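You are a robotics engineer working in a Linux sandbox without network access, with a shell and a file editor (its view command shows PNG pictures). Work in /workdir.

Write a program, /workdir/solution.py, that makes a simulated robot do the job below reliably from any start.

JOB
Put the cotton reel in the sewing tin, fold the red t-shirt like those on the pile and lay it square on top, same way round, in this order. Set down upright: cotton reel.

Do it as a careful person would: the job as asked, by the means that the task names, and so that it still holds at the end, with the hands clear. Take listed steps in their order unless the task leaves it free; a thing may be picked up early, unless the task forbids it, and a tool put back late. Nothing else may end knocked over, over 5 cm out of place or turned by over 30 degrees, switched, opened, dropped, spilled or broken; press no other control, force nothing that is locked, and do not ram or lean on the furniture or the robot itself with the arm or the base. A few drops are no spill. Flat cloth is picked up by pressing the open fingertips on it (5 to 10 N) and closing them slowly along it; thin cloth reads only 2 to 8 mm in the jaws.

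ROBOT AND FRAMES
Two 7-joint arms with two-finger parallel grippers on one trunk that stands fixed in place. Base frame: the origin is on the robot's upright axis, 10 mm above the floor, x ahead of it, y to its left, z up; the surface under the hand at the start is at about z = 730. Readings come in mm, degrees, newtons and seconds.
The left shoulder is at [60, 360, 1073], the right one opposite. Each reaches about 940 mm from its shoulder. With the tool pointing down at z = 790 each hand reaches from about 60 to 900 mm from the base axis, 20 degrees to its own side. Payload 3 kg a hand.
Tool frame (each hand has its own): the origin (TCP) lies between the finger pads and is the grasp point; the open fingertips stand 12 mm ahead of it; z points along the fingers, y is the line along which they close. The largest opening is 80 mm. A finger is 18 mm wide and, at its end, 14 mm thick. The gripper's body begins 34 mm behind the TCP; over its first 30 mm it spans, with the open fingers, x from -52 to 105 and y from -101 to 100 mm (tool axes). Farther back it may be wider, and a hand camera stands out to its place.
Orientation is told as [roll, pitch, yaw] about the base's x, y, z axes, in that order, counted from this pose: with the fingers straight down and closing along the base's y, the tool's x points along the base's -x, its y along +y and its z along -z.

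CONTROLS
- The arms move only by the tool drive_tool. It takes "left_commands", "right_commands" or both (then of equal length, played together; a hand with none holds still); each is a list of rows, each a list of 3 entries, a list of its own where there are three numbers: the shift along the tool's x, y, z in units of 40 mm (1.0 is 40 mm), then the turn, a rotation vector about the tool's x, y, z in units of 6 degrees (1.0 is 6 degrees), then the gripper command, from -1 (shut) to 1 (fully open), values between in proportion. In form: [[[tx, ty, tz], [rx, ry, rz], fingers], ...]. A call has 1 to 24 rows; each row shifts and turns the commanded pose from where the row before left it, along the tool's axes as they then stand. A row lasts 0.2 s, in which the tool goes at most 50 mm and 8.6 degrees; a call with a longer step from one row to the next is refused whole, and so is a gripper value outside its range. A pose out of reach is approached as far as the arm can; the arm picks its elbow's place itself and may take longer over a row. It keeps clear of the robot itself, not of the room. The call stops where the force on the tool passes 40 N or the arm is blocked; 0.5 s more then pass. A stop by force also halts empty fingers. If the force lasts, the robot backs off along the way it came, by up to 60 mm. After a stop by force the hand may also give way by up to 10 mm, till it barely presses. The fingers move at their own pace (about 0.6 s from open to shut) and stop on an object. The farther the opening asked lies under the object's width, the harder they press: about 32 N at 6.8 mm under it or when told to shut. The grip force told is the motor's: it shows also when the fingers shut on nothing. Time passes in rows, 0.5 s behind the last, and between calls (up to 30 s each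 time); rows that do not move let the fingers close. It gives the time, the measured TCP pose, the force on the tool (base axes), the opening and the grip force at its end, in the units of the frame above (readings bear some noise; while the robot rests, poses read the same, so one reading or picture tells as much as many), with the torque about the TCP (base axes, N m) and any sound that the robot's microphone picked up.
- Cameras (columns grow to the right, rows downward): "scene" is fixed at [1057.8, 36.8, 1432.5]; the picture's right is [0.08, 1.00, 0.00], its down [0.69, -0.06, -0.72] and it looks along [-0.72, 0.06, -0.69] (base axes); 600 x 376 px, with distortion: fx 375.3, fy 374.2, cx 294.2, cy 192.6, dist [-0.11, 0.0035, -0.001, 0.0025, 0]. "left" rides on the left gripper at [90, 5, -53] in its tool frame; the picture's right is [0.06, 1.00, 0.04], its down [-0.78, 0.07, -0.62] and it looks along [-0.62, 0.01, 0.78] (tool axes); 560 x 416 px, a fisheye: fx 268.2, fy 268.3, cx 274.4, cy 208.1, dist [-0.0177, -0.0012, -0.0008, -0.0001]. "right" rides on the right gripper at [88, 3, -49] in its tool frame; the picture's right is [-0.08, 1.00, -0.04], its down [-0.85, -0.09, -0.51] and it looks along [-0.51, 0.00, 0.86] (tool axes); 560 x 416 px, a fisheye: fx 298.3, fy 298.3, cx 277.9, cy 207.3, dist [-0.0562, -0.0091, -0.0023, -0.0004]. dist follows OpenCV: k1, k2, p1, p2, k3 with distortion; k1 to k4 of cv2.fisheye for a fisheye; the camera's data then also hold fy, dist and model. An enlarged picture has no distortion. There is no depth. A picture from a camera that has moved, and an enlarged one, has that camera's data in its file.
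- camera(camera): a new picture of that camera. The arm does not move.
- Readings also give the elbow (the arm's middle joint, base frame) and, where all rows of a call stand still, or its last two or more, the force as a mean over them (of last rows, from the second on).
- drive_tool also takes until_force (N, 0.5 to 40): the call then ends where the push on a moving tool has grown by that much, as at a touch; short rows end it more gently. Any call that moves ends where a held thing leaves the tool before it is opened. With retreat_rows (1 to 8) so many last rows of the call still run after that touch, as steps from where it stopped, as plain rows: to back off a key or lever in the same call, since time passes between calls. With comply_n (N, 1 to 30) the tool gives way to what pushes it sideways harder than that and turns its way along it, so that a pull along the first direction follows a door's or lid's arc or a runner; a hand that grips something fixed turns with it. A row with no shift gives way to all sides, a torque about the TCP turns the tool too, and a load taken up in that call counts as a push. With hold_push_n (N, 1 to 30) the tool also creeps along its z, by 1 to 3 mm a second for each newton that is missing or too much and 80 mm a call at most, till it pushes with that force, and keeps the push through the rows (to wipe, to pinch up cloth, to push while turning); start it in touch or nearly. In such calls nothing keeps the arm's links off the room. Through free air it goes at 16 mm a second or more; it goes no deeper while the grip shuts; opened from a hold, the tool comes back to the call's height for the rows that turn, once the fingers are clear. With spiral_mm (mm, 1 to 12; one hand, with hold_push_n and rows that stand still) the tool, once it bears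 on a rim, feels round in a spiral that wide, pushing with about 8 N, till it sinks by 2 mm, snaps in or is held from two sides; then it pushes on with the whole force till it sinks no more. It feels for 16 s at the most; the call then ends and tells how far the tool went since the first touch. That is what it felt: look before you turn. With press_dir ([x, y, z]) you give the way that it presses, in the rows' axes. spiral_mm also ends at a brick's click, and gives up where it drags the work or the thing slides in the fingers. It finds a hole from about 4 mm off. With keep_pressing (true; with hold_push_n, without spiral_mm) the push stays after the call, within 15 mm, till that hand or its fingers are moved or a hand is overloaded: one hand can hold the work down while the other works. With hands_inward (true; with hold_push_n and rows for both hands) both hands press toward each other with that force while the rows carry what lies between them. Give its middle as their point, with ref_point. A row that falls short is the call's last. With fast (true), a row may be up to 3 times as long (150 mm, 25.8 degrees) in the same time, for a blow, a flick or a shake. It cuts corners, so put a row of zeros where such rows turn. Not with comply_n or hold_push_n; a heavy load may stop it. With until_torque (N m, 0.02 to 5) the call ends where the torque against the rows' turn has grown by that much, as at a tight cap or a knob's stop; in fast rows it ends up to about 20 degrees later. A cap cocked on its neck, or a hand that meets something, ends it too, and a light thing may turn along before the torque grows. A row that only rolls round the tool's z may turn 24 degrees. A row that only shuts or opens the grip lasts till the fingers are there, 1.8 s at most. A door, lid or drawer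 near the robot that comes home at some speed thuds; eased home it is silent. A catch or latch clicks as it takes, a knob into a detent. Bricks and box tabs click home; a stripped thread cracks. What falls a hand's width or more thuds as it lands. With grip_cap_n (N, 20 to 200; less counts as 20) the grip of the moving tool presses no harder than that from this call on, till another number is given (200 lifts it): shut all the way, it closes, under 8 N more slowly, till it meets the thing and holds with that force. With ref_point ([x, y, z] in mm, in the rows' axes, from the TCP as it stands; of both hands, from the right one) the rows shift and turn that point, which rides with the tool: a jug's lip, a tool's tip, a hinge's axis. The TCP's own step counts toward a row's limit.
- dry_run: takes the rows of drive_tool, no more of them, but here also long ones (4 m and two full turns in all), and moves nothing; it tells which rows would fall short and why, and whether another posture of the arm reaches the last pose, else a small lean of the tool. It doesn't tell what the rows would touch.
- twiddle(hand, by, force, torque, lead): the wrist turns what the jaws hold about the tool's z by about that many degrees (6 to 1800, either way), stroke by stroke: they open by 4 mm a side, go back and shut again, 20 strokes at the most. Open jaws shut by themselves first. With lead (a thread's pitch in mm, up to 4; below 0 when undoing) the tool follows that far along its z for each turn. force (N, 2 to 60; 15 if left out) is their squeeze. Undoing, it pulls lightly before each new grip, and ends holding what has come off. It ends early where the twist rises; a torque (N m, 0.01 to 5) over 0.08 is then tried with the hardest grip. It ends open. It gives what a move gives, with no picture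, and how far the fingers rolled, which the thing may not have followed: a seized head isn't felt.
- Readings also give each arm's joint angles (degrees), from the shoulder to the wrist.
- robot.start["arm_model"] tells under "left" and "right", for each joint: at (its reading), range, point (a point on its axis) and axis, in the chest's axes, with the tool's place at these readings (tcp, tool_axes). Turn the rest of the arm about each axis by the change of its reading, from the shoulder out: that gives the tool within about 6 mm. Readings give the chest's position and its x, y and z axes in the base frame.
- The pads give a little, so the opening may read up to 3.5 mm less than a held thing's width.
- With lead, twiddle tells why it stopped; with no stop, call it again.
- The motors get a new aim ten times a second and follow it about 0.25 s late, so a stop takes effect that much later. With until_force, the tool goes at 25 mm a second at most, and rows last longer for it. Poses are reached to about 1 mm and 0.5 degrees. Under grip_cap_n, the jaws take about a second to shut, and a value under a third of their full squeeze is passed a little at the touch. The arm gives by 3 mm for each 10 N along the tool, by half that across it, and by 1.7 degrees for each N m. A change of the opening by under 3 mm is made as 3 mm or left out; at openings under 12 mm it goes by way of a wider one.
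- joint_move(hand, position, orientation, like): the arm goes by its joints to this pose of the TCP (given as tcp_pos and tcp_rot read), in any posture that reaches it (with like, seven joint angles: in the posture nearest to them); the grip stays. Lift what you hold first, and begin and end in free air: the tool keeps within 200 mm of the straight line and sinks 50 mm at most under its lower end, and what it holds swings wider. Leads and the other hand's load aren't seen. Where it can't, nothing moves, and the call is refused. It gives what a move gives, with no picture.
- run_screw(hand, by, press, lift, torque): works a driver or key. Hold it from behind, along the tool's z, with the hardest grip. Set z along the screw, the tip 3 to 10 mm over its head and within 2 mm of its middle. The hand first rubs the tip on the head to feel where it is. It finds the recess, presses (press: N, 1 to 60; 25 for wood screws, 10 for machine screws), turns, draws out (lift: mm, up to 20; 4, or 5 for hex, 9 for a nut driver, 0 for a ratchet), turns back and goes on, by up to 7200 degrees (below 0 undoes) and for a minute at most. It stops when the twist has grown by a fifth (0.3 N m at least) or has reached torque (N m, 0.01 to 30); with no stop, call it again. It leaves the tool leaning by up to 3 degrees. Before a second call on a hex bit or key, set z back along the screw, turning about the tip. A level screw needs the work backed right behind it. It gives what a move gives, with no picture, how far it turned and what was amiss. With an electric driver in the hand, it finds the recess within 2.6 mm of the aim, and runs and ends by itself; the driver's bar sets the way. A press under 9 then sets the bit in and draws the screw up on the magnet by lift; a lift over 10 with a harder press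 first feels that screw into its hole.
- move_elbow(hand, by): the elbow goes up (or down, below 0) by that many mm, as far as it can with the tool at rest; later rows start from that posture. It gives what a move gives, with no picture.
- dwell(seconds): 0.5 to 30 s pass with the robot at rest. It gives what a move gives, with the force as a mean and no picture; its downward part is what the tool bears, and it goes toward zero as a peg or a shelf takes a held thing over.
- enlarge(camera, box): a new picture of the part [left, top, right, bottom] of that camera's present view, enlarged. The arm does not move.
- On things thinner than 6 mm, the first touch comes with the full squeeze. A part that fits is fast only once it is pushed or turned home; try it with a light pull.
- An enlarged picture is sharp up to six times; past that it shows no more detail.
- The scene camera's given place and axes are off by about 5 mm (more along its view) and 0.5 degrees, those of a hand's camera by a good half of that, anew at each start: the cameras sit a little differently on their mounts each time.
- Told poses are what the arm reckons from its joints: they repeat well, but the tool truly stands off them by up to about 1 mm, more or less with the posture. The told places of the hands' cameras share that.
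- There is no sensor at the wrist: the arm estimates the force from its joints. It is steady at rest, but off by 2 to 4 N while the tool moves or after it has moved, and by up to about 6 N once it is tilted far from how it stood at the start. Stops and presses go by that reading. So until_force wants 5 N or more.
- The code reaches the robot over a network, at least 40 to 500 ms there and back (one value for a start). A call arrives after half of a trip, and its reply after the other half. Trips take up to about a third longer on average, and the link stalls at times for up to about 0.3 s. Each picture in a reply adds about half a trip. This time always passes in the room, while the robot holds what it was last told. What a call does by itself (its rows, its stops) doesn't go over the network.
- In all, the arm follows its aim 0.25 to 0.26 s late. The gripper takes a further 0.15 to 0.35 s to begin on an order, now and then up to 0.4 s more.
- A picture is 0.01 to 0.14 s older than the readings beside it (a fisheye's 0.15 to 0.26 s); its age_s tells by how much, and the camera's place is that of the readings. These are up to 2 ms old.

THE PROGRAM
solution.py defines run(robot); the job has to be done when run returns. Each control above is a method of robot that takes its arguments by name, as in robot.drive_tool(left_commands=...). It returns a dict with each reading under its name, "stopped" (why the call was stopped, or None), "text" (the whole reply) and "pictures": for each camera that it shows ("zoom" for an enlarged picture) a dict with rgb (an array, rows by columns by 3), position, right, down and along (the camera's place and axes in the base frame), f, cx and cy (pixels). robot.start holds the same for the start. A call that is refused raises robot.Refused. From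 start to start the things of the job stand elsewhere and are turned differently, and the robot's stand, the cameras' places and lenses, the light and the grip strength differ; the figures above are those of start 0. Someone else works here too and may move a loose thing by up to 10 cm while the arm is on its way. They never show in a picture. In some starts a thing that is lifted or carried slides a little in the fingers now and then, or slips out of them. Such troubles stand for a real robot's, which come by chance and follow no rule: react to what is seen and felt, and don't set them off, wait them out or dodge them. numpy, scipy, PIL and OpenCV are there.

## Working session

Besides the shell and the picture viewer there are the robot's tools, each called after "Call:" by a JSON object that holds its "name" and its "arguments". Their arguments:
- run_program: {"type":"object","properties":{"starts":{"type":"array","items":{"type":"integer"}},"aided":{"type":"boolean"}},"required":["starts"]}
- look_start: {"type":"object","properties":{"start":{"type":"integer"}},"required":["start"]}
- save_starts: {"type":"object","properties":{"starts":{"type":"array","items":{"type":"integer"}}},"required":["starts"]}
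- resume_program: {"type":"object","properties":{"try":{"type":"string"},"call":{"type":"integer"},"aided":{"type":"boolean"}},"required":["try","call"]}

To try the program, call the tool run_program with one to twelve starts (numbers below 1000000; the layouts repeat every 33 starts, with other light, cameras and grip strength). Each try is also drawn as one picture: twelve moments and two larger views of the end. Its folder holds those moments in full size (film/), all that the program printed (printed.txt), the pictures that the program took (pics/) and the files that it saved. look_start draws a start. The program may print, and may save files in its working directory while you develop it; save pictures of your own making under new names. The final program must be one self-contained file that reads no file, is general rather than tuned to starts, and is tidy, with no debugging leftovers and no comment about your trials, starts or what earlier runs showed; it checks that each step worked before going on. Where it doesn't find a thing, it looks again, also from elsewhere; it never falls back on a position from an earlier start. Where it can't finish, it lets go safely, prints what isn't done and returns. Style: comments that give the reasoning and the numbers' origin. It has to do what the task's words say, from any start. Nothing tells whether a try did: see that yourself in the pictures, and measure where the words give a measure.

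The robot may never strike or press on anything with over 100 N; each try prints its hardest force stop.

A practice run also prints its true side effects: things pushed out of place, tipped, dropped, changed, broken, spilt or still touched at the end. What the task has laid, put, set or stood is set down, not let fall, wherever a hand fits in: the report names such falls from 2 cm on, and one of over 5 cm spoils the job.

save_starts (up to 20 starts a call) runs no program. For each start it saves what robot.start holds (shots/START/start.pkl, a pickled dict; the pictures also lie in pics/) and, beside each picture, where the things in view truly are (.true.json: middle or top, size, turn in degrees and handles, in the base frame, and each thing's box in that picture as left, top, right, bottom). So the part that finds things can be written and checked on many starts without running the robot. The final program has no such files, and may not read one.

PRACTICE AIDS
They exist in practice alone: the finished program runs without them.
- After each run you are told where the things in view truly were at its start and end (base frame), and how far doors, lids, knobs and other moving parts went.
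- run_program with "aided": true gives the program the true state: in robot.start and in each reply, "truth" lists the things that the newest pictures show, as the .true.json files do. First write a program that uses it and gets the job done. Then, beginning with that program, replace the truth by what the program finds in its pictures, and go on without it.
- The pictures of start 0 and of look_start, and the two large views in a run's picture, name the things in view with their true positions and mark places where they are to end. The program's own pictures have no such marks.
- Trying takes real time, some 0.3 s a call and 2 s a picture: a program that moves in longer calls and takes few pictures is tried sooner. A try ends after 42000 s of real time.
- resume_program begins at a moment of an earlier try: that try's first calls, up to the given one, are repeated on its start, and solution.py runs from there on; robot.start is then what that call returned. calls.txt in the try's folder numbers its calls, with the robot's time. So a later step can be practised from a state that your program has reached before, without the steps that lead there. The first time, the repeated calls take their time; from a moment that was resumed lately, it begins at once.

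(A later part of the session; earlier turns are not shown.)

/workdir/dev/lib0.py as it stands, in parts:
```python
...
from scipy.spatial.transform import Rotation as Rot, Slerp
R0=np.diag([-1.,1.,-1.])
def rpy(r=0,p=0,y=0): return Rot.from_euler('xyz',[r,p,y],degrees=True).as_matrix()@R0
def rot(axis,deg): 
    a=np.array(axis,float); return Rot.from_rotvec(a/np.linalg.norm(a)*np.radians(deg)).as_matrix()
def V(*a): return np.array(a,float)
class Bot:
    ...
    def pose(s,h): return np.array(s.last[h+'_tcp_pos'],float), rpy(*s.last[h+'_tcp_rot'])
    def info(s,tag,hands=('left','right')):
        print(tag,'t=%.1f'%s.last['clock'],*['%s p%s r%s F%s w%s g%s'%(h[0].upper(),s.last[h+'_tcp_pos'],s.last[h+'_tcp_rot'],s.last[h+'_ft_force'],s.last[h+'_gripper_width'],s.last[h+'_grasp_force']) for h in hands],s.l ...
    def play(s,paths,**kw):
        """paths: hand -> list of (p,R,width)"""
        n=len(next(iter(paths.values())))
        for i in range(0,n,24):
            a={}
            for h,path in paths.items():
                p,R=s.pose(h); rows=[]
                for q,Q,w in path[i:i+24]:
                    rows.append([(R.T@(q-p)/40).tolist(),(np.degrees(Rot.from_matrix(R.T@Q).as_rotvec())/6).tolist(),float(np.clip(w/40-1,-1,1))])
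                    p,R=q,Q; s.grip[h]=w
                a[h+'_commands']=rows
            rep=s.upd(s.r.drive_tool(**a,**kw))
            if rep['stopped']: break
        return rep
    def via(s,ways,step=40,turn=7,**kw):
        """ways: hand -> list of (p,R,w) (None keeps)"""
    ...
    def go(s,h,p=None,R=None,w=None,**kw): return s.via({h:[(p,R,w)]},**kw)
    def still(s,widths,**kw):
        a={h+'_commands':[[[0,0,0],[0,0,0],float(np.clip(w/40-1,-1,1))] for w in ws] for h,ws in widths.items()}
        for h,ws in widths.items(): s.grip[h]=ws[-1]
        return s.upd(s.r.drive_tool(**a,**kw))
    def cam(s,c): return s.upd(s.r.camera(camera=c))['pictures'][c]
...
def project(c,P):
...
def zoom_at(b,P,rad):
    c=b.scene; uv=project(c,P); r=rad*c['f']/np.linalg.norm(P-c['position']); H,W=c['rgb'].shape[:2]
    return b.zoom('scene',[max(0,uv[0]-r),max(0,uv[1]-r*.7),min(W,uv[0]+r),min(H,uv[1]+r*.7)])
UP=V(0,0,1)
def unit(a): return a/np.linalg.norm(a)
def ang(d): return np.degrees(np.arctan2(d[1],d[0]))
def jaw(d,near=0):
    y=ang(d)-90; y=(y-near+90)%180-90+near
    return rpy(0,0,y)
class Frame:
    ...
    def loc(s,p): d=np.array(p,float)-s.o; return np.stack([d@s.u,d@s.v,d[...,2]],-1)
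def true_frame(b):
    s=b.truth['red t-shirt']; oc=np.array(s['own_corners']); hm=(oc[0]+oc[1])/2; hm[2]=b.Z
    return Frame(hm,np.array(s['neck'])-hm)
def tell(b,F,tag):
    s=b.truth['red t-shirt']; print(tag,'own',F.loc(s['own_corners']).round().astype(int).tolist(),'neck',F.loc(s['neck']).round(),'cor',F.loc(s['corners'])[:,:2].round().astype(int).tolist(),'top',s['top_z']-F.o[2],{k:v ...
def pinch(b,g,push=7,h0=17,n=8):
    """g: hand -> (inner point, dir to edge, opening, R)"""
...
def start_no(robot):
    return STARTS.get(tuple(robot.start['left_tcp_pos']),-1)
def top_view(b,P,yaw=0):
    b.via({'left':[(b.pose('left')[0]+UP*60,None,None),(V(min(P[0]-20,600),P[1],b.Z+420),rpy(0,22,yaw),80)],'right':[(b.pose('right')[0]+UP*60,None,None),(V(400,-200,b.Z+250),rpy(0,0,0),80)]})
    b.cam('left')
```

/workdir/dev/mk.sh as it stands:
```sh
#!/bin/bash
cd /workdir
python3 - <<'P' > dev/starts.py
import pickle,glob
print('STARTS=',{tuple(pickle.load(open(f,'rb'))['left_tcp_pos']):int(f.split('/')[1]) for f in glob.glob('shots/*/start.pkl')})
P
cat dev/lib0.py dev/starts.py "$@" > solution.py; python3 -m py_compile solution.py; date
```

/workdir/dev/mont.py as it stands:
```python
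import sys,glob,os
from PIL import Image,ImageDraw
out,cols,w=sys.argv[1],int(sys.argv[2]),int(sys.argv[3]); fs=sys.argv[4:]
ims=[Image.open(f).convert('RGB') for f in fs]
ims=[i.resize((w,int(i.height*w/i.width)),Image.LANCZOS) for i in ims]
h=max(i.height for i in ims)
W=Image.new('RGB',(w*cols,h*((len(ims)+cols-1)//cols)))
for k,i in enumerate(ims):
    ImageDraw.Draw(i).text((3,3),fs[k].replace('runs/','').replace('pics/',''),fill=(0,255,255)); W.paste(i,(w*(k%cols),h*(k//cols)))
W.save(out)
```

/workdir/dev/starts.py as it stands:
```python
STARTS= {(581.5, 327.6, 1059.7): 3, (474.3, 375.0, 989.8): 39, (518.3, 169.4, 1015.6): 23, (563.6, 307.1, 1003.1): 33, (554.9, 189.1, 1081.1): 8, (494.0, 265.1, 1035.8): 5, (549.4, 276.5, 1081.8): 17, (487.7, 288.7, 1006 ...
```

Call:
{"name": "run_program", "arguments": {"starts": [2,20,31], "aided": true}}

```text
start 2: the program ran to its end; ended at 41 s after 24 calls; force stops 0; side effects: none; picture: runs/005_start2/film.png
truly, at the start (base frame, mm): cotton reel middle [467.0, -39.0, 757.0], turned 13.0 degrees; sewing tin top [766.0, -201.0, 738.0], turned 34.0 degrees; red t-shirt middle [571.0, 245.0, 737.0], its own corners (two of the hem, then the upper outer ends) [[368.0, 1.0, 736.0], [272.0, 352.0, 737.0], [621.0, 543.0, 737.0], [766.0, 14.0, 737.0]], the middle of its top edge [787.0, 304.0, 736.0], 100% lying open; folded red t-shirt middle [491.0, -264.0, 786.0], turned -76.0 degrees; folded red t-shirt middle [491.0, -259.0, 765.0], turned -74.0 degrees; folded red t-shirt middle [500.0, -265.0, 745.0], turned -77.0 degrees; sewing tin middle [766.0, -201.0, 757.0], turned 34.0 degrees
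truly, at the end (base frame, mm): cotton reel middle [467.0, -39.0, 757.0], turned 13.0 degrees; sewing tin top [766.0, -201.0, 738.0], turned 34.0 degrees; red t-shirt middle [567.0, 243.0, 741.0], its own corners (two of the hem, then the upper outer ends) [[329.0, 137.0, 750.0], [306.0, 231.0, 749.0], [696.0, 227.0, 753.0], [676.0, 317.0, 744.0]], the middle of its top edge [784.0, 294.0, 736.0], 57% lying open; folded red t-shirt middle [491.0, -264.0, 786.0], turned -76.0 degrees; folded red t-shirt middle [491.0, -259.0, 765.0], turned -74.0 degrees; folded red t-shirt middle [500.0, -265.0, 745.0], turned -77.0 degrees; sewing tin middle [766.0, -201.0, 757.0], turned 34.0 degrees
start own [[0, -182, 2], [0, 182, 3], [387, 274, 3], [387, -274, 3]] neck [484.  -0.   2.] cor [[387, 274], [0, 182], [0, -182], [387, -274]] top 8.0 {'lies_open': 1.0}
pre t=3.4 R p[384.5, 10.3, 750.6] r[-0.1, 0.0, 15.4] F[-1.6, 0.5, -0.7] w40.0 g0.2 L p[732.2, 24.6, 750.5] r[0.1, -0.1, -8.7] F[-1.5, 2.4, 1.6] w40.0 g0.1 
pinched t=7.2 R p[379.5, 29.6, 748.8] r[0.2, -0.2, 15.0] F[-0.5, -4.0, 9.1] w4.0 g21.3 L p[736.6, 42.5, 749.4] r[0.0, -0.3, -8.9] F[0.3, -1.5, 7.6] w2.8 g9.8 
mid t=9.8 L p[700.6, 172.2, 864.4] r[-12.5, -0.1, 15.5] F[-0.9, 1.0, -0.7] w2.8 g9.4 R p[365.3, 78.1, 795.2] r[-12.4, 0.0, 15.2] F[-1.2, -1.6, -1.6] w4.0 g21.0 
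end t=12.3 L p[667.6, 296.5, 763.5] r[-23.2, 9.5, 37.0] F[-0.8, 0.7, 1.7] w2.8 g9.4 R p[352.9, 126.5, 762.5] r[-24.9, -0.4, 15.1] F[-3.0, 0.1, -2.0] w4.0 g21.1 
fold own [[0, -44, 16], [0, 176, 5], [388, 266, 4], [384, 42, 14]] neck [482. -10.   2.] cor [[388, 266], [0, 176], [-1, -105], [470, -111]] top 22.0 {'lies_open': 0.8}
pre t=24.8 R p[292.1, 351.4, 752.2] r[-0.1, 0.2, 15.1] F[-0.5, 0.6, -0.7] w39.5 g0.1 L p[596.9, 513.9, 749.6] r[-0.2, 0.5, 39.4] F[0.3, 0.6, 1.4] w39.8 g0.1 
pinched t=28.6 R p[296.6, 335.1, 748.9] r[0.2, -0.1, 15.1] F[-2.1, 2.8, 7.3] w2.8 g3.2 L p[610.1, 499.4, 749.1] r[-0.5, 0.0, 39.4] F[-1.6, 3.7, 5.3] w5.2 g2.9 
mid t=31.2 L p[644.6, 375.1, 861.4] r[12.1, 0.6, 15.6] F[0.0, 2.3, -0.8] w3.5 g21.0 R p[310.9, 282.6, 795.1] r[12.1, -0.1, 15.1] F[0.9, 0.8, -0.6] w2.5 g2.8 
end t=33.8 L p[677.6, 251.2, 762.8] r[22.5, 9.4, -7.0] F[-0.1, 1.1, 0.0] w3.5 g21.2 R p[324.1, 234.4, 763.4] r[25.6, 0.0, 15.2] F[0.1, 0.8, -0.7] w2.5 g3.0 
fold own [[-2, -40, 16], [1, 56, 15], [376, -50, 19], [380, 42, 10]] neck [479.  -9.   2.] cor [[472, 97], [0, 114], [-3, -100], [466, -112]] top 24.0 {'lies_open': 0.57}
244.84568691253662

start 20: the program ran to its end; ended at 39 s after 24 calls; force stops 0; side effects: none; picture: runs/005_start20/film.png
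truly, at the start (base frame, mm): cotton reel middle [426.0, -7.0, 770.0], turned 21.0 degrees; sewing tin top [631.0, -43.0, 749.0], turned 6.0 degrees; red t-shirt middle [525.0, 283.0, 747.0], its own corners (two of the hem, then the upper outer ends) [[301.0, 58.0, 747.0], [237.0, 417.0, 748.0], [602.0, 576.0, 748.0], [698.0, 35.0, 748.0]], the middle of its top edge [745.0, 322.0, 746.0], 100% lying open; sewing tin middle [631.0, -43.0, 769.0], turned 6.0 degrees; folded red t-shirt middle [417.0, -181.0, 797.0], turned -84.0 degrees; folded red t-shirt middle [417.0, -180.0, 776.0], turned -83.0 degrees; folded red t-shirt middle [421.0, -187.0, 755.0], turned -85.0 degrees
truly, at the end (base frame, mm): cotton reel middle [426.0, -7.0, 770.0], turned 21.0 degrees; sewing tin top [630.0, -48.0, 749.0], turned 5.0 degrees; red t-shirt middle [519.0, 308.0, 749.0], its own corners (two of the hem, then the upper outer ends) [[280.0, 188.0, 762.0], [238.0, 412.0, 749.0], [604.0, 569.0, 748.0], [636.0, 349.0, 764.0]], the middle of its top edge [745.0, 314.0, 746.0], 80% lying open; folded red t-shirt middle [417.0, -181.0, 797.0], turned -84.0 degrees; folded red t-shirt middle [417.0, -180.0, 776.0], turned -83.0 degrees; folded red t-shirt middle [421.0, -187.0, 755.0], turned -85.0 degrees; sewing tin middle [630.0, -48.0, 769.0], turned 5.0 degrees
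start own [[0, -182, 2], [0, 182, 3], [387, 275, 3], [387, -274, 3]] neck [483.   0.   1.] cor [[387, 275], [0, 182], [0, -182], [387, -274]] top 7.0 {'lies_open': 1.0}
pre t=3.6 R p[318.2, 63.0, 762.0] r[0.1, 0.0, 10.1] F[-0.7, -2.1, 1.8] w33.0 g0.1 L p[665.6, 45.5, 762.3] r[-0.1, 0.1, -13.8] F[-0.3, 0.8, 0.1] w33.0 g0.1 
pinched t=7.3 R p[316.0, 79.1, 760.1] r[0.3, -0.2, 10.0] F[-0.1, -3.0, 7.6] w2.0 g15.8 L p[670.3, 60.0, 759.4] r[0.0, -0.6, -14.2] F[-1.8, -3.6, 8.9] w2.7 g12.8 
mid t=9.8 L p[645.5, 196.3, 879.1] r[-12.4, -0.2, 10.0] F[0.2, -0.4, -0.3] w2.7 g11.9 R p[305.5, 135.9, 813.0] r[-12.4, 0.0, 9.8] F[-0.4, -1.9, 1.2] w2.0 g15.9 
end t=12.4 L p[622.1, 333.2, 773.8] r[-22.7, 9.4, 32.5] F[-1.2, -1.2, 0.6] w2.4 g12.8 R p[295.4, 191.5, 773.5] r[-24.5, -0.2, 10.6] F[-0.5, -2.0, 1.7] w2.0 g15.5 
fold own [[2, -51, 17], [0, 177, 4], [388, 268, 3], [381, 46, 19]] neck [482.  -8.   1.] cor [[388, 268], [0, 177], [-1, -110], [474, -103]] top 23.0 {'lies_open': 0.8}
pre t=24.8 R p[259.5, 408.3, 813.3] r[-0.6, -0.3, 9.6] F[-0.5, -0.6, 1.0] w33.0 g0.0 L p[575.2, 553.4, 814.8] r[0.0, -0.2, 33.9] F[-1.0, 0.1, 0.0] w32.6 g0.0 
pinched t=28.3 R p[262.8, 392.0, 790.7] r[-0.2, -0.5, 9.6] F[-0.2, -0.7, 2.1] w0.0 g31.3 L p[585.0, 539.0, 785.7] r[0.0, -0.1, 33.9] F[-0.9, 0.9, 0.8] w0.0 g31.1 
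mid t=30.9 L p[608.5, 406.9, 906.6] r[12.5, 0.1, 9.7] F[-0.5, -0.3, -1.6] w0.0 g30.8 R p[270.7, 346.2, 837.2] r[12.2, -0.1, 9.7] F[0.4, -0.8, 0.7] w0.0 g31.3 
end t=33.4 L p[632.0, 273.8, 800.4] r[22.9, 9.8, -12.0] F[-1.7, -0.1, -0.1] w0.0 g30.9 R p[278.9, 301.7, 805.0] r[24.9, -0.5, 9.5] F[-0.9, -1.2, 1.2] w0.0 g31.9 
fold own [[2, -51, 17], [0, 177, 4], [388, 268, 3], [381, 46, 19]] neck [482.  -8.   1.] cor [[388, 268], [0, 177], [-1, -110], [474, -103]] top 23.0 {'lies_open': 0.8}
135.03400135040283

start 31: the program ran to its end; ended at 52 s after 24 calls; force stops 0; side effects: none; picture: runs/005_start31/film.png
truly, at the start (base frame, mm): cotton reel middle [347.0, -14.0, 765.0], turned 8.0 degrees; sewing tin top [811.0, -106.0, 746.0], turned 34.0 degrees; red t-shirt middle [575.0, 261.0, 744.0], its own corners (two of the hem, then the upper outer ends) [[359.0, 29.0, 743.0], [283.0, 385.0, 744.0], [641.0, 556.0, 745.0], [756.0, 20.0, 745.0]], the middle of its top edge [794.0, 308.0, 743.0], 100% lying open; folded red t-shirt middle [486.0, -204.0, 794.0], turned -75.0 degrees; folded red t-shirt middle [486.0, -199.0, 773.0], turned -74.0 degrees; folded red t-shirt middle [494.0, -204.0, 752.0], turned -77.0 degrees; sewing tin middle [811.0, -106.0, 766.0], turned 34.0 degrees
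truly, at the end (base frame, mm): cotton reel middle [347.0, -14.0, 765.0], turned 8.0 degrees; sewing tin top [811.0, -106.0, 746.0], turned 34.0 degrees; red t-shirt middle [570.0, 257.0, 748.0], its own corners (two of the hem, then the upper outer ends) [[329.0, 161.0, 758.0], [310.0, 266.0, 754.0], [695.0, 228.0, 760.0], [679.0, 331.0, 759.0]], the middle of its top edge [791.0, 296.0, 743.0], 55% lying open; folded red t-shirt middle [486.0, -204.0, 794.0], turned -75.0 degrees; folded red t-shirt middle [486.0, -199.0, 773.0], turned -74.0 degrees; folded red t-shirt middle [494.0, -204.0, 752.0], turned -77.0 degrees
start own [[0, -182, 1], [0, 182, 2], [386, 274, 3], [386, -274, 3]] neck [484.  -0.   1.] cor [[386, 274], [0, 182], [0, -182], [386, -274]] top 7.0 {'lies_open': 1.0}
pre t=3.5 R p[374.4, 40.3, 758.8] r[-0.1, 0.2, 12.0] F[1.4, -2.3, 0.9] w47.0 g0.0 L p[725.1, 35.8, 758.6] r[-0.1, 0.0, -11.9] F[0.6, 1.0, 2.0] w47.2 g0.0 
pinched t=11.9 R p[370.8, 63.6, 756.1] r[0.2, -0.2, 12.3] F[3.7, -2.5, 9.4] w5.2 g5.4 L p[731.6, 56.5, 756.7] r[-0.1, -0.3, -11.8] F[-0.6, -2.6, 8.1] w5.8 g3.4 
mid t=15.5 L p[704.6, 181.2, 866.5] r[-12.3, 0.0, 11.9] F[0.5, 1.2, -0.7] w3.2 g29.1 R p[360.7, 105.5, 797.0] r[-12.7, -0.1, 12.1] F[0.7, -1.6, 2.5] w5.0 g4.2 
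end t=18.6 L p[678.9, 303.1, 770.1] r[-23.3, 9.6, 34.5] F[-1.3, 0.3, 0.3] w3.2 g29.0 R p[352.4, 149.6, 769.3] r[-24.5, 0.3, 12.3] F[2.0, -3.0, -0.3] w5.0 g4.4 
fold own [[0, -50, 16], [0, 175, 3], [386, 266, 3], [379, 49, 19]] neck [481.  -9.   1.] cor [[386, 266], [0, 175], [-1, -106], [474, -103]] top 22.0 {'lies_open': 0.8}
pre t=32.9 R p[300.4, 380.0, 758.3] r[-0.1, 0.1, 12.1] F[2.6, -2.3, 1.0] w48.8 g0.1 L p[619.1, 528.9, 761.7] r[-0.1, -0.1, 36.2] F[2.5, -0.4, 1.3] w46.0 g0.1 
pinched t=36.9 R p[305.3, 358.4, 756.5] r[-0.1, -0.1, 12.0] F[0.8, 0.9, 6.8] w2.2 g28.7 L p[633.5, 511.2, 756.6] r[0.0, -0.5, 36.2] F[-2.1, 0.6, 6.5] w3.0 g28.8 
mid t=40.5 L p[660.1, 388.2, 866.8] r[12.3, -0.2, 12.3] F[1.0, 0.1, -0.7] w2.8 g28.7 R p[314.3, 313.8, 796.5] r[12.0, 0.1, 12.1] F[2.1, -0.2, 0.1] w2.2 g29.2 
end t=43.8 L p[684.5, 266.1, 770.1] r[23.4, 9.3, -10.2] F[-0.6, -0.4, 1.3] w2.8 g28.7 R p[324.4, 270.7, 770.7] r[25.3, 0.1, 12.0] F[1.5, -2.2, 0.0] w2.2 g28.6 
fold own [[-2, -47, 16], [2, 60, 12], [370, -58, 18], [376, 47, 17]] neck [478. -11.   1.] cor [[475, 84], [-1, 112], [-3, -104], [469, -107]] top 26.0 {'lies_open': 0.55}
339.1890413761139
```

```bash
cd /workdir; ls runs/005_start2/pics/*.png | xargs -n1 basename | tr '\n' ' '; python3 dev/mont.py pics/a.png 3 520 $(ls runs/005_start2/pics/*.png | tail -12 | sed -n '1,6p;10,12p')
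```

```text
000_left.png 000_right.png 000_scene.png 004_right.png 005_left.png 007_zoom.png 010_zoom.png 014_left.png 015_zoom.png 019_right.png 020_left.png 023_zoom.png 025_zoom.png 029_left.png 030_zoom.png 
```

View /workdir/pics/a.png

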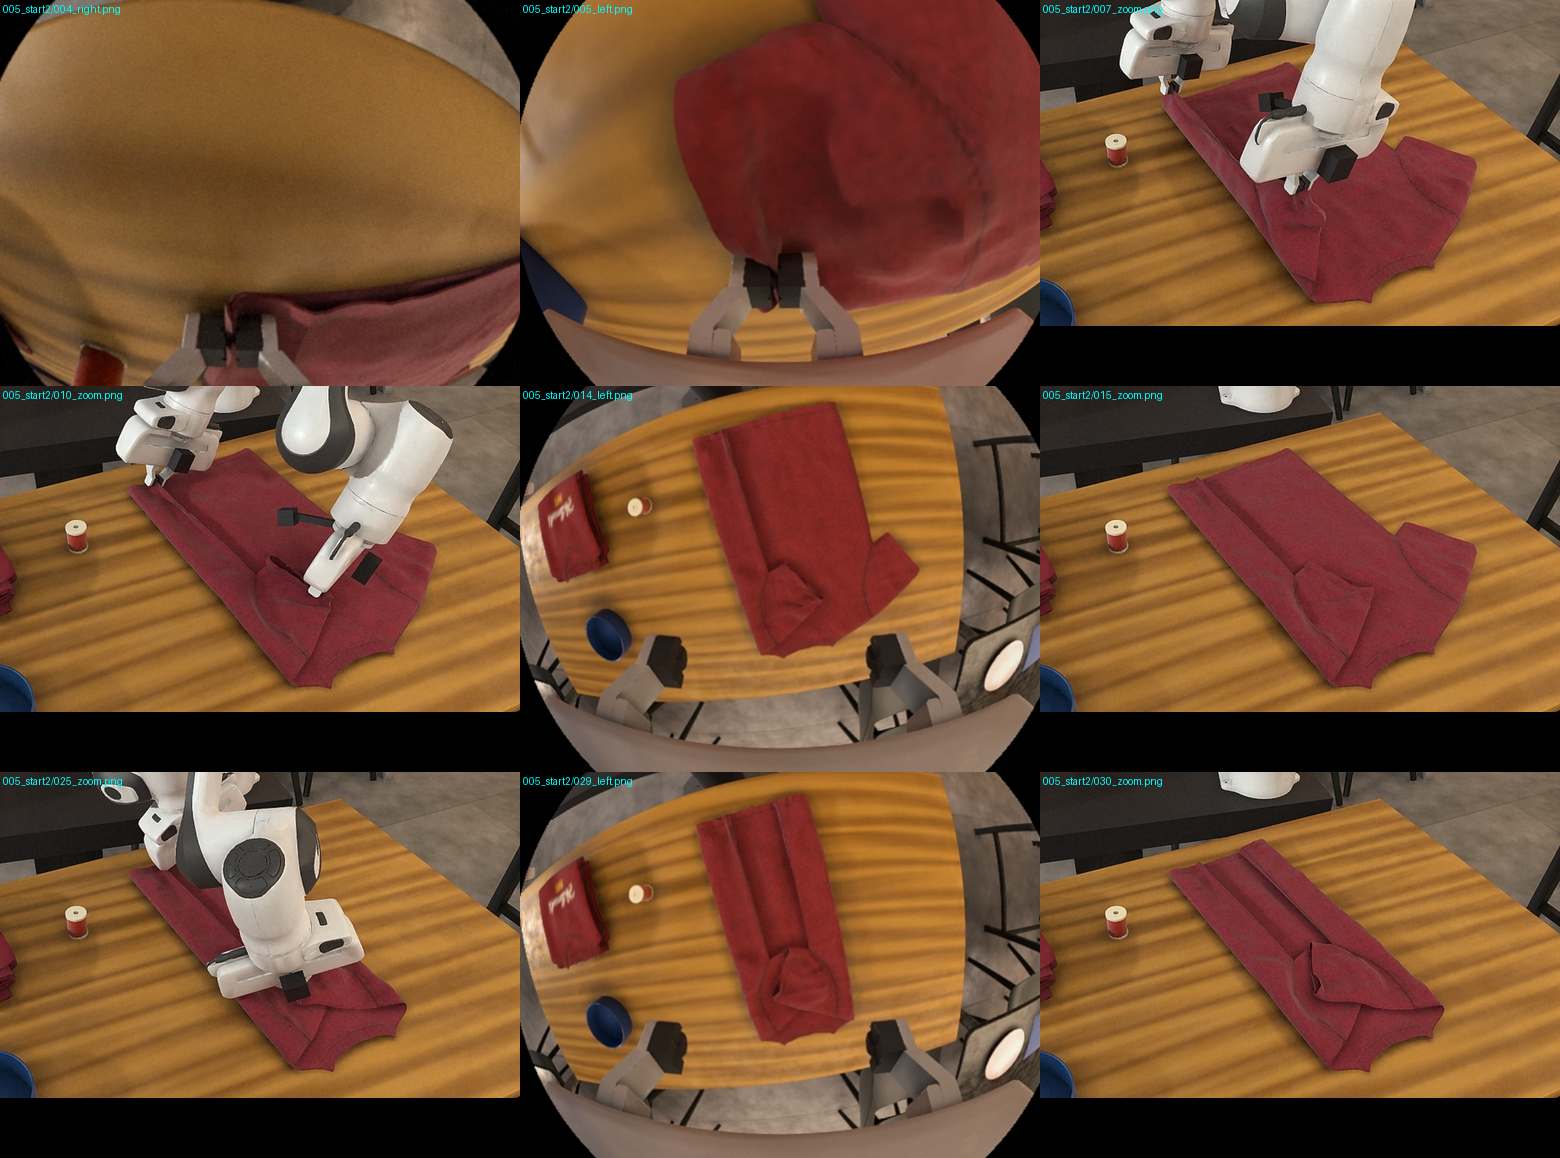

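```bash
cd /workdir; cat runs/005_start20/calls.txt | sed -n 12,17p; cat > dev/off.py <<'EOF'
import sys,json,glob,os
exec(open('/workdir/dev/lib0.py').read())
from PIL import Image
def load(f):
    c=json.load(open(f.replace('.png','.json'))); c={k:(np.array(v) if isinstance(v,list) else v) for k,v in c.items()}; c['rgb']=np.array(Image.open(f).convert('RGB')); return c
def ortho(c,z,x0=100,x1=1200,y0=-900,y1=900,res=3):
    X,Y=np.meshgrid(np.arange(x1,x0,-res),np.arange(y1,y0,-res),indexing='ij')
    uv=project(c,np.stack([X,Y,np.full(X.shape,z)],-1)).astype(np.float32)
    return cv2.remap(c['rgb'],uv[...,0],uv[...,1],cv2.INTER_LINEAR)
def truth(i):
    th={}
    for c in ('scene','left','right'):
        for t in json.load(open(f'/workdir/shots/{i%33}/pics/000_{c}.true.json'))['things']:
            k=t['name']+('_top' if 'top' in t else '')
            if k.startswith('folded') and k in th and th[k]['centre'][2]>t['centre'][2]: continue
            th[k]=t
    return th
EOF
python3 -c "
exec(open('dev/off.py').read())
rows=[]
for i in (3,10,12,16,2,21):
    z=truth(i)['sewing tin']['foot_top_z'][0]
    o=ortho(load(f'shots/{i}/pics/000_scene.png'),z)
    for x in range(200,1200,100): cv2.line(o,(0,(1200-x)//3),(600,(1200-x)//3),(90,160,160)); cv2.putText(o,str(x),(0,(1200-x)//3),0,.35,(255,255,255))
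    for y in range(-800,900,200): cv2.line(o,((900-y)//3,0),((900-y)//3,400),(90,160,160)); cv2.putText(o,str(y),((900-y)//3,10),0,.35,(255,255,255))
    for s in (1,-1): cv2.circle(o,((900-s*360)//3,1140//3),785//3,(0,255,0))
    rows.append(o)
Image.fromarray(np.vstack([np.hstack(rows[:3]),np.hstack(rows[3:])])).save('pics/a.png')
"
```

```text
12 19.0 s enlarge
13 24.8 s drive_tool
14 28.3 s drive_tool
15 28.3 s camera
16 28.4 s camera
17 30.9 s drive_tool
```

View /workdir/pics/a.png

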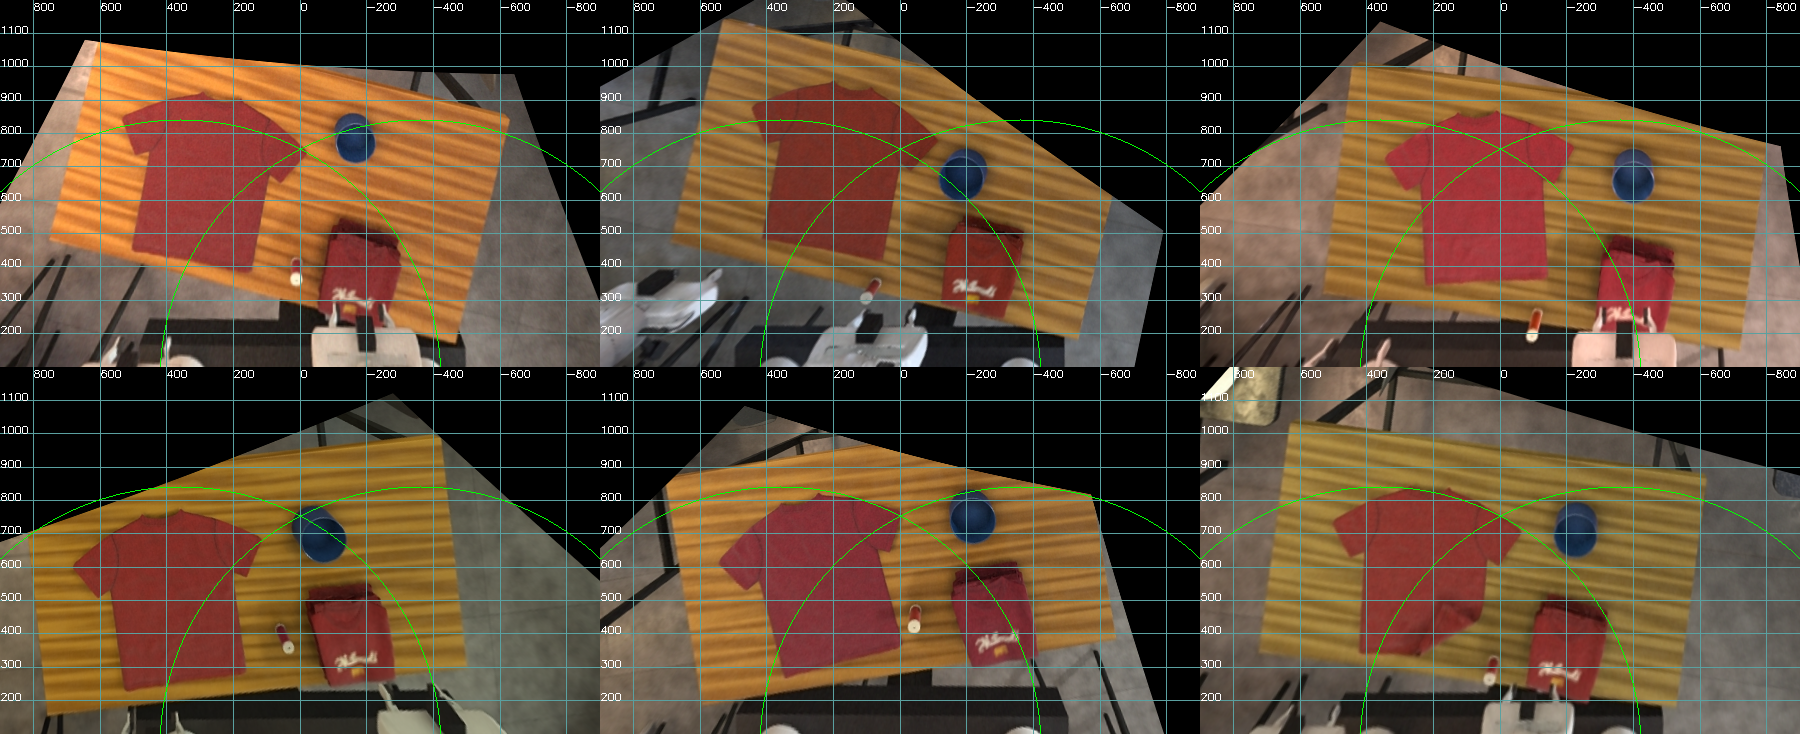

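```bash
cd /workdir; python3 - <<'EOF'
s=open('dev/lib0.py').read()
s=s.replace("""            if rep['stopped']: break
""","""            err=max(np.linalg.norm(s.pose(h)[0]-paths[h][i:i+24][-1][0]) for h in paths)
            if rep['stopped'] or (err>4 and not kw): print('SHORT %.0f'%err,rep['stopped'],[l for l in rep['text'].split('\\n') if not l.startswith(('left_','right_','chest','clock'))])
            if rep['stopped']: break
""")
s=s.replace("R0=np.diag","""import builtins
def print(*a):
    with open('log.txt','a') as f: builtins.print(*a,file=f)
R0=np.diag""",1)
open('dev/lib0.py','w').write(s)
s=open('dev/off.py').read().replace("from PIL","print=builtins.print\nfrom PIL"); open('dev/off.py','w').write(s)
EOF
cat > dev/f1.py <<'EOF'
def reel(b):
    r=b.truth['cotton reel']; p=V(*r['centre'][:2],r['foot_top_z'][1]-10); t=V(*b.truth['sewing tin']['centre'][:2],p[2]+5)
    b.via({'right':[(p+UP*120,rpy(0,0,0),60),(p+UP*20,None,None),(p,None,None)]}); b.still({'right':[0]})
    b.via({'right':[(p+UP*100,None,None),(t+UP*100,None,None),(t+UP*20,None,None),(t+UP*5,None,None),(t,None,None)]}); b.info('tin',['right']); b.still({'right':[46]}); b.go('right',t+UP*150)
    b.go('right',V(400,-150,b.Z+200))
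def side_fold(b,F,sg,bite=22,hk=.85,tilt=25,half=107,pics=False,drag=0):
    sd=unit(sg*F.v*np.cos(.42)-F.u*np.sin(.42))
    along=unit(F.u*np.cos(.42)+sg*F.v*np.sin(.42))
    E={'right':F(18,sg*182),'left':F(388,sg*274)-along*35}
    D={'right':sg*F.v,'left':sd}
    pinch(b,{h:(E[h]-D[h]*bite,D[h],bite+15,jaw(D[h])) for h in E})
    P={h:b.pose(h) for h in E}
    if drag:
        b.via({h:[(P[h][0]+UP*30,None,None),(P[h][0]+UP*30+F.v*sg*(drag-8),None,None)] for h in E},step=15)
    paths={h:[] for h in E}; N=14
    for h in E:
        p,R=P[h]; a,c,z=F.loc(p); d=sg*c-half
        dy=2*((F.yaw+90-ang(D[h])+90)%180-90)
        for i in range(3 if drag else 1,N+1):
            t=i/N; th=np.pi*t
            x=.5*(np.cos(th)+1-2*t); hz=.5*(np.sin(th)+1-abs(1-2*t))
            paths[h].append((F(a,sg*(drag+half+d*x),z+hk*d*hz+14*t),rot(F.u,sg*tilt*t)@rot(UP,dy*t)@R,0))
    b.via(paths); b.info('end')
    b.via({h:[(None,None,36),(b.pose(h)[0]-sg*F.v*25+UP*8,None,None),(b.pose(h)[0]-sg*F.v*45+UP*50,None,None)] for h in E},step=20)
def slide(b,g,moves,push=6,h0=30,step=15,turn=6):
    b.via({h:[(p+UP*80,R,80),(p+UP*h0,R,80)] for h,(p,R) in g.items()})
    b.still({h:[80]*6 for h in g},hold_push_n=push); b.info('pressed',g)
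    b.via({h:[(b.pose(h)[0]+moves[h][0]*t,rot(UP,moves[h][1]*t)@b.pose(h)[1],80) for t in(.5,1)] for h in g},step=step,turn=turn,hold_push_n=push); b.info('slid',g)
def half_frame(b):
    oc=np.array(b.truth['red t-shirt']['own_corners']); d=oc[2]-oc[1]; y=np.radians(ang(d))-np.arctan2(92,387); u=V(np.cos(y),np.sin(y),0)
    o=oc[1]-182*V(-u[1],u[0],0); o[2]=b.Z; return Frame(o,u)
def strip_frame(b):
    s=b.truth['red t-shirt']; C=np.array(s['corners']); n=np.array(s['neck']); C=C[np.argsort(-np.linalg.norm(C-n,axis=1))]; o=C[:2].mean(0); o[2]=b.Z
    return Frame(o,n-o)
def half_fold(b,F,mode='u',bite=25,back=0,c0=75,L=474,hk=.7,tilt=0):
    S={'right':-1,'left':1}
    if mode=='u': g={h:(F(bite,s*c0),-F.u,bite+15,rpy(0,0,F.yaw-90*s)) for h,s in S.items()}
    elif mode=='v': g={h:(F(18,s*(107-bite)),s*F.v,bite+15,rpy(0,0,F.yaw)) for h,s in S.items()}
    else: g={'left':(F(bite,0),-F.u,bite+15,rpy(0,0,F.yaw-90))}
    pinch(b,g,h0=22)
    for h in g: b.cam(h)
    P={h:b.pose(h) for h in g}
    if back: b.via({h:[(P[h][0]+UP*40,None,None),(P[h][0]+UP*40-F.u*(back-8),None,None)] for h in g},step=15)
    paths={h:[] for h in g}; N=20
    for h in g:
        p,R=P[h]; a,c,z=F.loc(p); d=L/2-(a-8 if mode!='v' else a)
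        for i in range(2 if back else 1,N+1):
            t=i/N; th=np.pi*t
            x=.5*(np.cos(th)+1-2*t); hz=.5*(np.sin(th)+1-abs(1-2*t))
            paths[h].append((F(L/2-back-d*x,c,z+hk*d*hz+20*t),rot(F.v,tilt*t)@R,0))
    b.via({h:p[:10] for h,p in paths.items()}); b.info('mid'); zoom_at(b,F(240,0,60),330)
    b.via({h:p[10:] for h,p in paths.items()}); b.info('end'); zoom_at(b,F(300,0),250)
    b.via({h:[(None,None,36),(b.pose(h)[0]+(F.u if mode!='v' else S[h]*F.v)*20+UP*8,None,None),(b.pose(h)[0]+F.u*20+UP*50,None,None)] for h in g},step=20)
EOF
cat > dev/e3.py <<'EOF'
def run(robot):
    b=Bot(robot); t0=time.time(); n=start_no(robot)
    b.scene=robot.start['pictures']['scene']; b.Z=b.truth['sewing tin']['foot_top_z'][0]
    reel(b)
    F0=F=true_frame(b)
    drag={2:120,35:0,31:100,20:90,1:110,34:110}[n]
    side_fold(b,F,-1,drag=drag)
    if not drag:
        slide(b,{'right':(F(40,-80),rpy(0,0,F.yaw+90)),'left':(F(350,-80),rpy(0,0,F.yaw-90))},{h:(-120*F.v,0) for h in('left','right')})
    top_view(b,F(240,-80)); tell(b,F0,'fold1'); F=half_frame(b); tell(b,F,'fold1')
    side_fold(b,F,1); top_view(b,F(240,0)); tell(b,F,'fold2'); F=strip_frame(b); tell(b,F,'fold2')
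    mode={2:'u',35:'v',31:'u',20:'u',1:'one',34:'u'}[n]
    back=0
    while np.linalg.norm((F(485-back,-75)-V(60,-360,0))[:2])>780 and mode!='one': back+=5
    print('back',back)
    half_fold(b,F,mode,bite=35 if n in(31,34) else 25,back=back)
    top_view(b,F(300,0)); tell(b,F,'fold3'); zoom_at(b,F(350-back,0),220)
    print(time.time()-t0)
EOF
dev/mk.sh dev/f1.py dev/e3.py
```

```text
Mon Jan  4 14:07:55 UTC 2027
```

Call:
{"name": "run_program", "arguments": {"starts": [2,35,31,20,1,34], "aided": true}}

```text
start 2: the program ran to its end; ended at 73 s after 32 calls; force stops 0; side effects: none; picture: runs/006_start2/film.png
truly, at the start (base frame, mm): cotton reel middle [467.0, -39.0, 757.0], turned 13.0 degrees; sewing tin top [766.0, -201.0, 738.0], turned 34.0 degrees; red t-shirt middle [571.0, 245.0, 737.0], its own corners (two of the hem, then the upper outer ends) [[368.0, 1.0, 736.0], [272.0, 352.0, 737.0], [621.0, 543.0, 737.0], [766.0, 14.0, 737.0]], the middle of its top edge [787.0, 304.0, 736.0], 100% lying open; folded red t-shirt middle [491.0, -264.0, 786.0], turned -76.0 degrees; folded red t-shirt middle [491.0, -259.0, 765.0], turned -74.0 degrees; folded red t-shirt middle [500.0, -265.0, 745.0], turned -77.0 degrees; sewing tin middle [766.0, -201.0, 757.0], turned 34.0 degrees
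truly, at the end (base frame, mm): cotton reel middle [767.0, -202.0, 760.0], turned 13.0 degrees; sewing tin top [766.0, -201.0, 738.0], turned 34.0 degrees; red t-shirt middle [561.0, 115.0, 745.0], its own corners (two of the hem, then the upper outer ends) [[685.0, 107.0, 741.0], [656.0, 191.0, 743.0], [611.0, 87.0, 749.0], [586.0, 137.0, 746.0]], the middle of its top edge [682.0, 152.0, 736.0], 31% lying open; folded red t-shirt middle [491.0, -264.0, 786.0], turned -76.0 degrees; folded red t-shirt middle [491.0, -259.0, 765.0], turned -74.0 degrees; folded red t-shirt middle [500.0, -265.0, 745.0], turned -77.0 degrees; sewing tin middle [766.0, -201.0, 757.0], turned 34.0 degrees

start 35: the program ran to its end; ended at 70 s after 34 calls; force stops 1, the hardest at 45 N; side effects: none; picture: runs/006_start35/film.png
truly, at the start (base frame, mm): cotton reel middle [467.0, -39.0, 757.0], turned 13.0 degrees; sewing tin top [766.0, -201.0, 738.0], turned 34.0 degrees; red t-shirt middle [571.0, 245.0, 737.0], its own corners (two of the hem, then the upper outer ends) [[368.0, 1.0, 736.0], [272.0, 352.0, 737.0], [621.0, 543.0, 737.0], [766.0, 14.0, 737.0]], the middle of its top edge [787.0, 304.0, 736.0], 100% lying open; folded red t-shirt middle [491.0, -264.0, 786.0], turned -76.0 degrees; folded red t-shirt middle [491.0, -259.0, 765.0], turned -74.0 degrees; folded red t-shirt middle [500.0, -265.0, 745.0], turned -77.0 degrees; sewing tin middle [766.0, -201.0, 757.0], turned 34.0 degrees
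truly, at the end (base frame, mm): cotton reel middle [766.0, -202.0, 760.0], turned 13.0 degrees; sewing tin top [766.0, -201.0, 738.0], turned 34.0 degrees; red t-shirt middle [459.0, 102.0, 737.0], its own corners (two of the hem, then the upper outer ends) [[253.0, -33.0, 702.0], [238.0, 79.0, 689.0], [581.0, 103.0, 746.0], [552.0, 168.0, 742.0]], the middle of its top edge [668.0, 175.0, 736.0], 54% lying open; folded red t-shirt middle [491.0, -264.0, 786.0], turned -76.0 degrees; folded red t-shirt middle [491.0, -259.0, 765.0], turned -74.0 degrees; folded red t-shirt middle [500.0, -265.0, 745.0], turned -77.0 degrees

start 31: the program ran to its end; ended at 87 s after 32 calls; force stops 0; side effects: none; picture: runs/006_start31/film.png
truly, at the start (base frame, mm): cotton reel middle [347.0, -14.0, 765.0], turned 8.0 degrees; sewing tin top [811.0, -106.0, 746.0], turned 34.0 degrees; red t-shirt middle [575.0, 261.0, 744.0], its own corners (two of the hem, then the upper outer ends) [[359.0, 29.0, 743.0], [283.0, 385.0, 744.0], [641.0, 556.0, 745.0], [756.0, 20.0, 745.0]], the middle of its top edge [794.0, 308.0, 743.0], 100% lying open; folded red t-shirt middle [486.0, -204.0, 794.0], turned -75.0 degrees; folded red t-shirt middle [486.0, -199.0, 773.0], turned -74.0 degrees; folded red t-shirt middle [494.0, -204.0, 752.0], turned -77.0 degrees; sewing tin middle [811.0, -106.0, 766.0], turned 34.0 degrees
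truly, at the end (base frame, mm): cotton reel middle [812.0, -108.0, 769.0], turned 8.0 degrees; sewing tin top [811.0, -106.0, 746.0], turned 34.0 degrees; red t-shirt middle [546.0, 147.0, 753.0], its own corners (two of the hem, then the upper outer ends) [[676.0, 119.0, 754.0], [636.0, 234.0, 751.0], [583.0, 118.0, 758.0], [564.0, 168.0, 752.0]], the middle of its top edge [670.0, 172.0, 743.0], 31% lying open; folded red t-shirt middle [486.0, -204.0, 794.0], turned -75.0 degrees; folded red t-shirt middle [486.0, -199.0, 773.0], turned -74.0 degrees; folded red t-shirt middle [494.0, -204.0, 752.0], turned -77.0 degrees

start 20: the program ran to its end; ended at 69 s after 32 calls; force stops 0; side effects: none; picture: runs/006_start20/film.png
truly, at the start (base frame, mm): cotton reel middle [426.0, -7.0, 770.0], turned 21.0 degrees; sewing tin top [631.0, -43.0, 749.0], turned 6.0 degrees; red t-shirt middle [525.0, 283.0, 747.0], its own corners (two of the hem, then the upper outer ends) [[301.0, 58.0, 747.0], [237.0, 417.0, 748.0], [602.0, 576.0, 748.0], [698.0, 35.0, 748.0]], the middle of its top edge [745.0, 322.0, 746.0], 100% lying open; sewing tin middle [631.0, -43.0, 769.0], turned 6.0 degrees; folded red t-shirt middle [417.0, -181.0, 797.0], turned -84.0 degrees; folded red t-shirt middle [417.0, -180.0, 776.0], turned -83.0 degrees; folded red t-shirt middle [421.0, -187.0, 755.0], turned -85.0 degrees
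truly, at the end (base frame, mm): cotton reel middle [621.0, -61.0, 774.0], turned 18.0 degrees; sewing tin top [622.0, -61.0, 749.0], turned 1.0 degrees; red t-shirt middle [502.0, 239.0, 747.0], its own corners (two of the hem, then the upper outer ends) [[314.0, -11.0, 751.0], [201.0, 327.0, 748.0], [539.0, 539.0, 748.0], [700.0, 18.0, 749.0]], the middle of its top edge [715.0, 308.0, 746.0], 100% lying open; folded red t-shirt middle [417.0, -181.0, 797.0], turned -84.0 degrees; folded red t-shirt middle [417.0, -180.0, 776.0], turned -83.0 degrees; folded red t-shirt middle [421.0, -187.0, 755.0], turned -85.0 degrees; sewing tin middle [622.0, -61.0, 769.0], turned 1.0 degrees

start 1: the program ran to its end; ended at 78 s after 30 calls; force stops 0; side effects: none; picture: runs/006_start1/film.png
truly, at the start (base frame, mm): cotton reel middle [342.0, -21.0, 769.0], turned 152.0 degrees; sewing tin top [673.0, -219.0, 749.0], turned -19.0 degrees; red t-shirt middle [579.0, 242.0, 747.0], its own corners (two of the hem, then the upper outer ends) [[337.0, 36.0, 747.0], [303.0, 399.0, 748.0], [680.0, 527.0, 748.0], [730.0, -20.0, 748.0]], the middle of its top edge [802.0, 262.0, 747.0], 100% lying open; folded red t-shirt middle [440.0, -224.0, 797.0], turned -80.0 degrees; folded red t-shirt middle [441.0, -219.0, 776.0], turned -79.0 degrees; sewing tin middle [673.0, -219.0, 770.0], turned -19.0 degrees; folded red t-shirt middle [449.0, -226.0, 755.0], turned -82.0 degrees
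truly, at the end (base frame, mm): cotton reel middle [676.0, -222.0, 773.0], turned 152.0 degrees; sewing tin top [673.0, -219.0, 749.0], turned -19.0 degrees; red t-shirt middle [673.0, 131.0, 756.0], its own corners (two of the hem, then the upper outer ends) [[795.0, 92.0, 751.0], [735.0, 139.0, 787.0], [719.0, 100.0, 755.0], [699.0, 154.0, 756.0]], the middle of its top edge [799.0, 148.0, 747.0], 30% lying open; folded red t-shirt middle [440.0, -224.0, 797.0], turned -80.0 degrees; folded red t-shirt middle [441.0, -219.0, 776.0], turned -79.0 degrees; folded red t-shirt middle [449.0, -226.0, 755.0], turned -82.0 degrees; sewing tin middle [673.0, -219.0, 770.0], turned -19.0 degrees

start 34: the program ran to its end; ended at 89 s after 32 calls; force stops 0; side effects: none; picture: runs/006_start34/film.png
truly, at the start (base frame, mm): cotton reel middle [342.0, -21.0, 769.0], turned 152.0 degrees; sewing tin top [673.0, -219.0, 749.0], turned -19.0 degrees; red t-shirt middle [579.0, 242.0, 747.0], its own corners (two of the hem, then the upper outer ends) [[337.0, 36.0, 747.0], [303.0, 399.0, 748.0], [680.0, 527.0, 748.0], [730.0, -20.0, 748.0]], the middle of its top edge [802.0, 262.0, 747.0], 100% lying open; sewing tin middle [673.0, -219.0, 770.0], turned -19.0 degrees; folded red t-shirt middle [440.0, -224.0, 797.0], turned -80.0 degrees; folded red t-shirt middle [441.0, -219.0, 776.0], turned -79.0 degrees; folded red t-shirt middle [449.0, -226.0, 755.0], turned -82.0 degrees
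truly, at the end (base frame, mm): cotton reel middle [674.0, -221.0, 773.0], turned 152.0 degrees; sewing tin top [673.0, -219.0, 749.0], turned -19.0 degrees; red t-shirt middle [587.0, 128.0, 755.0], its own corners (two of the hem, then the upper outer ends) [[702.0, 96.0, 752.0], [699.0, 178.0, 750.0], [622.0, 89.0, 754.0], [611.0, 157.0, 753.0]], the middle of its top edge [713.0, 143.0, 747.0], 30% lying open; folded red t-shirt middle [440.0, -224.0, 797.0], turned -80.0 degrees; folded red t-shirt middle [441.0, -219.0, 776.0], turned -79.0 degrees; folded red t-shirt middle [449.0, -226.0, 755.0], turned -82.0 degrees; sewing tin middle [673.0, -219.0, 770.0], turned -19.0 degrees
```

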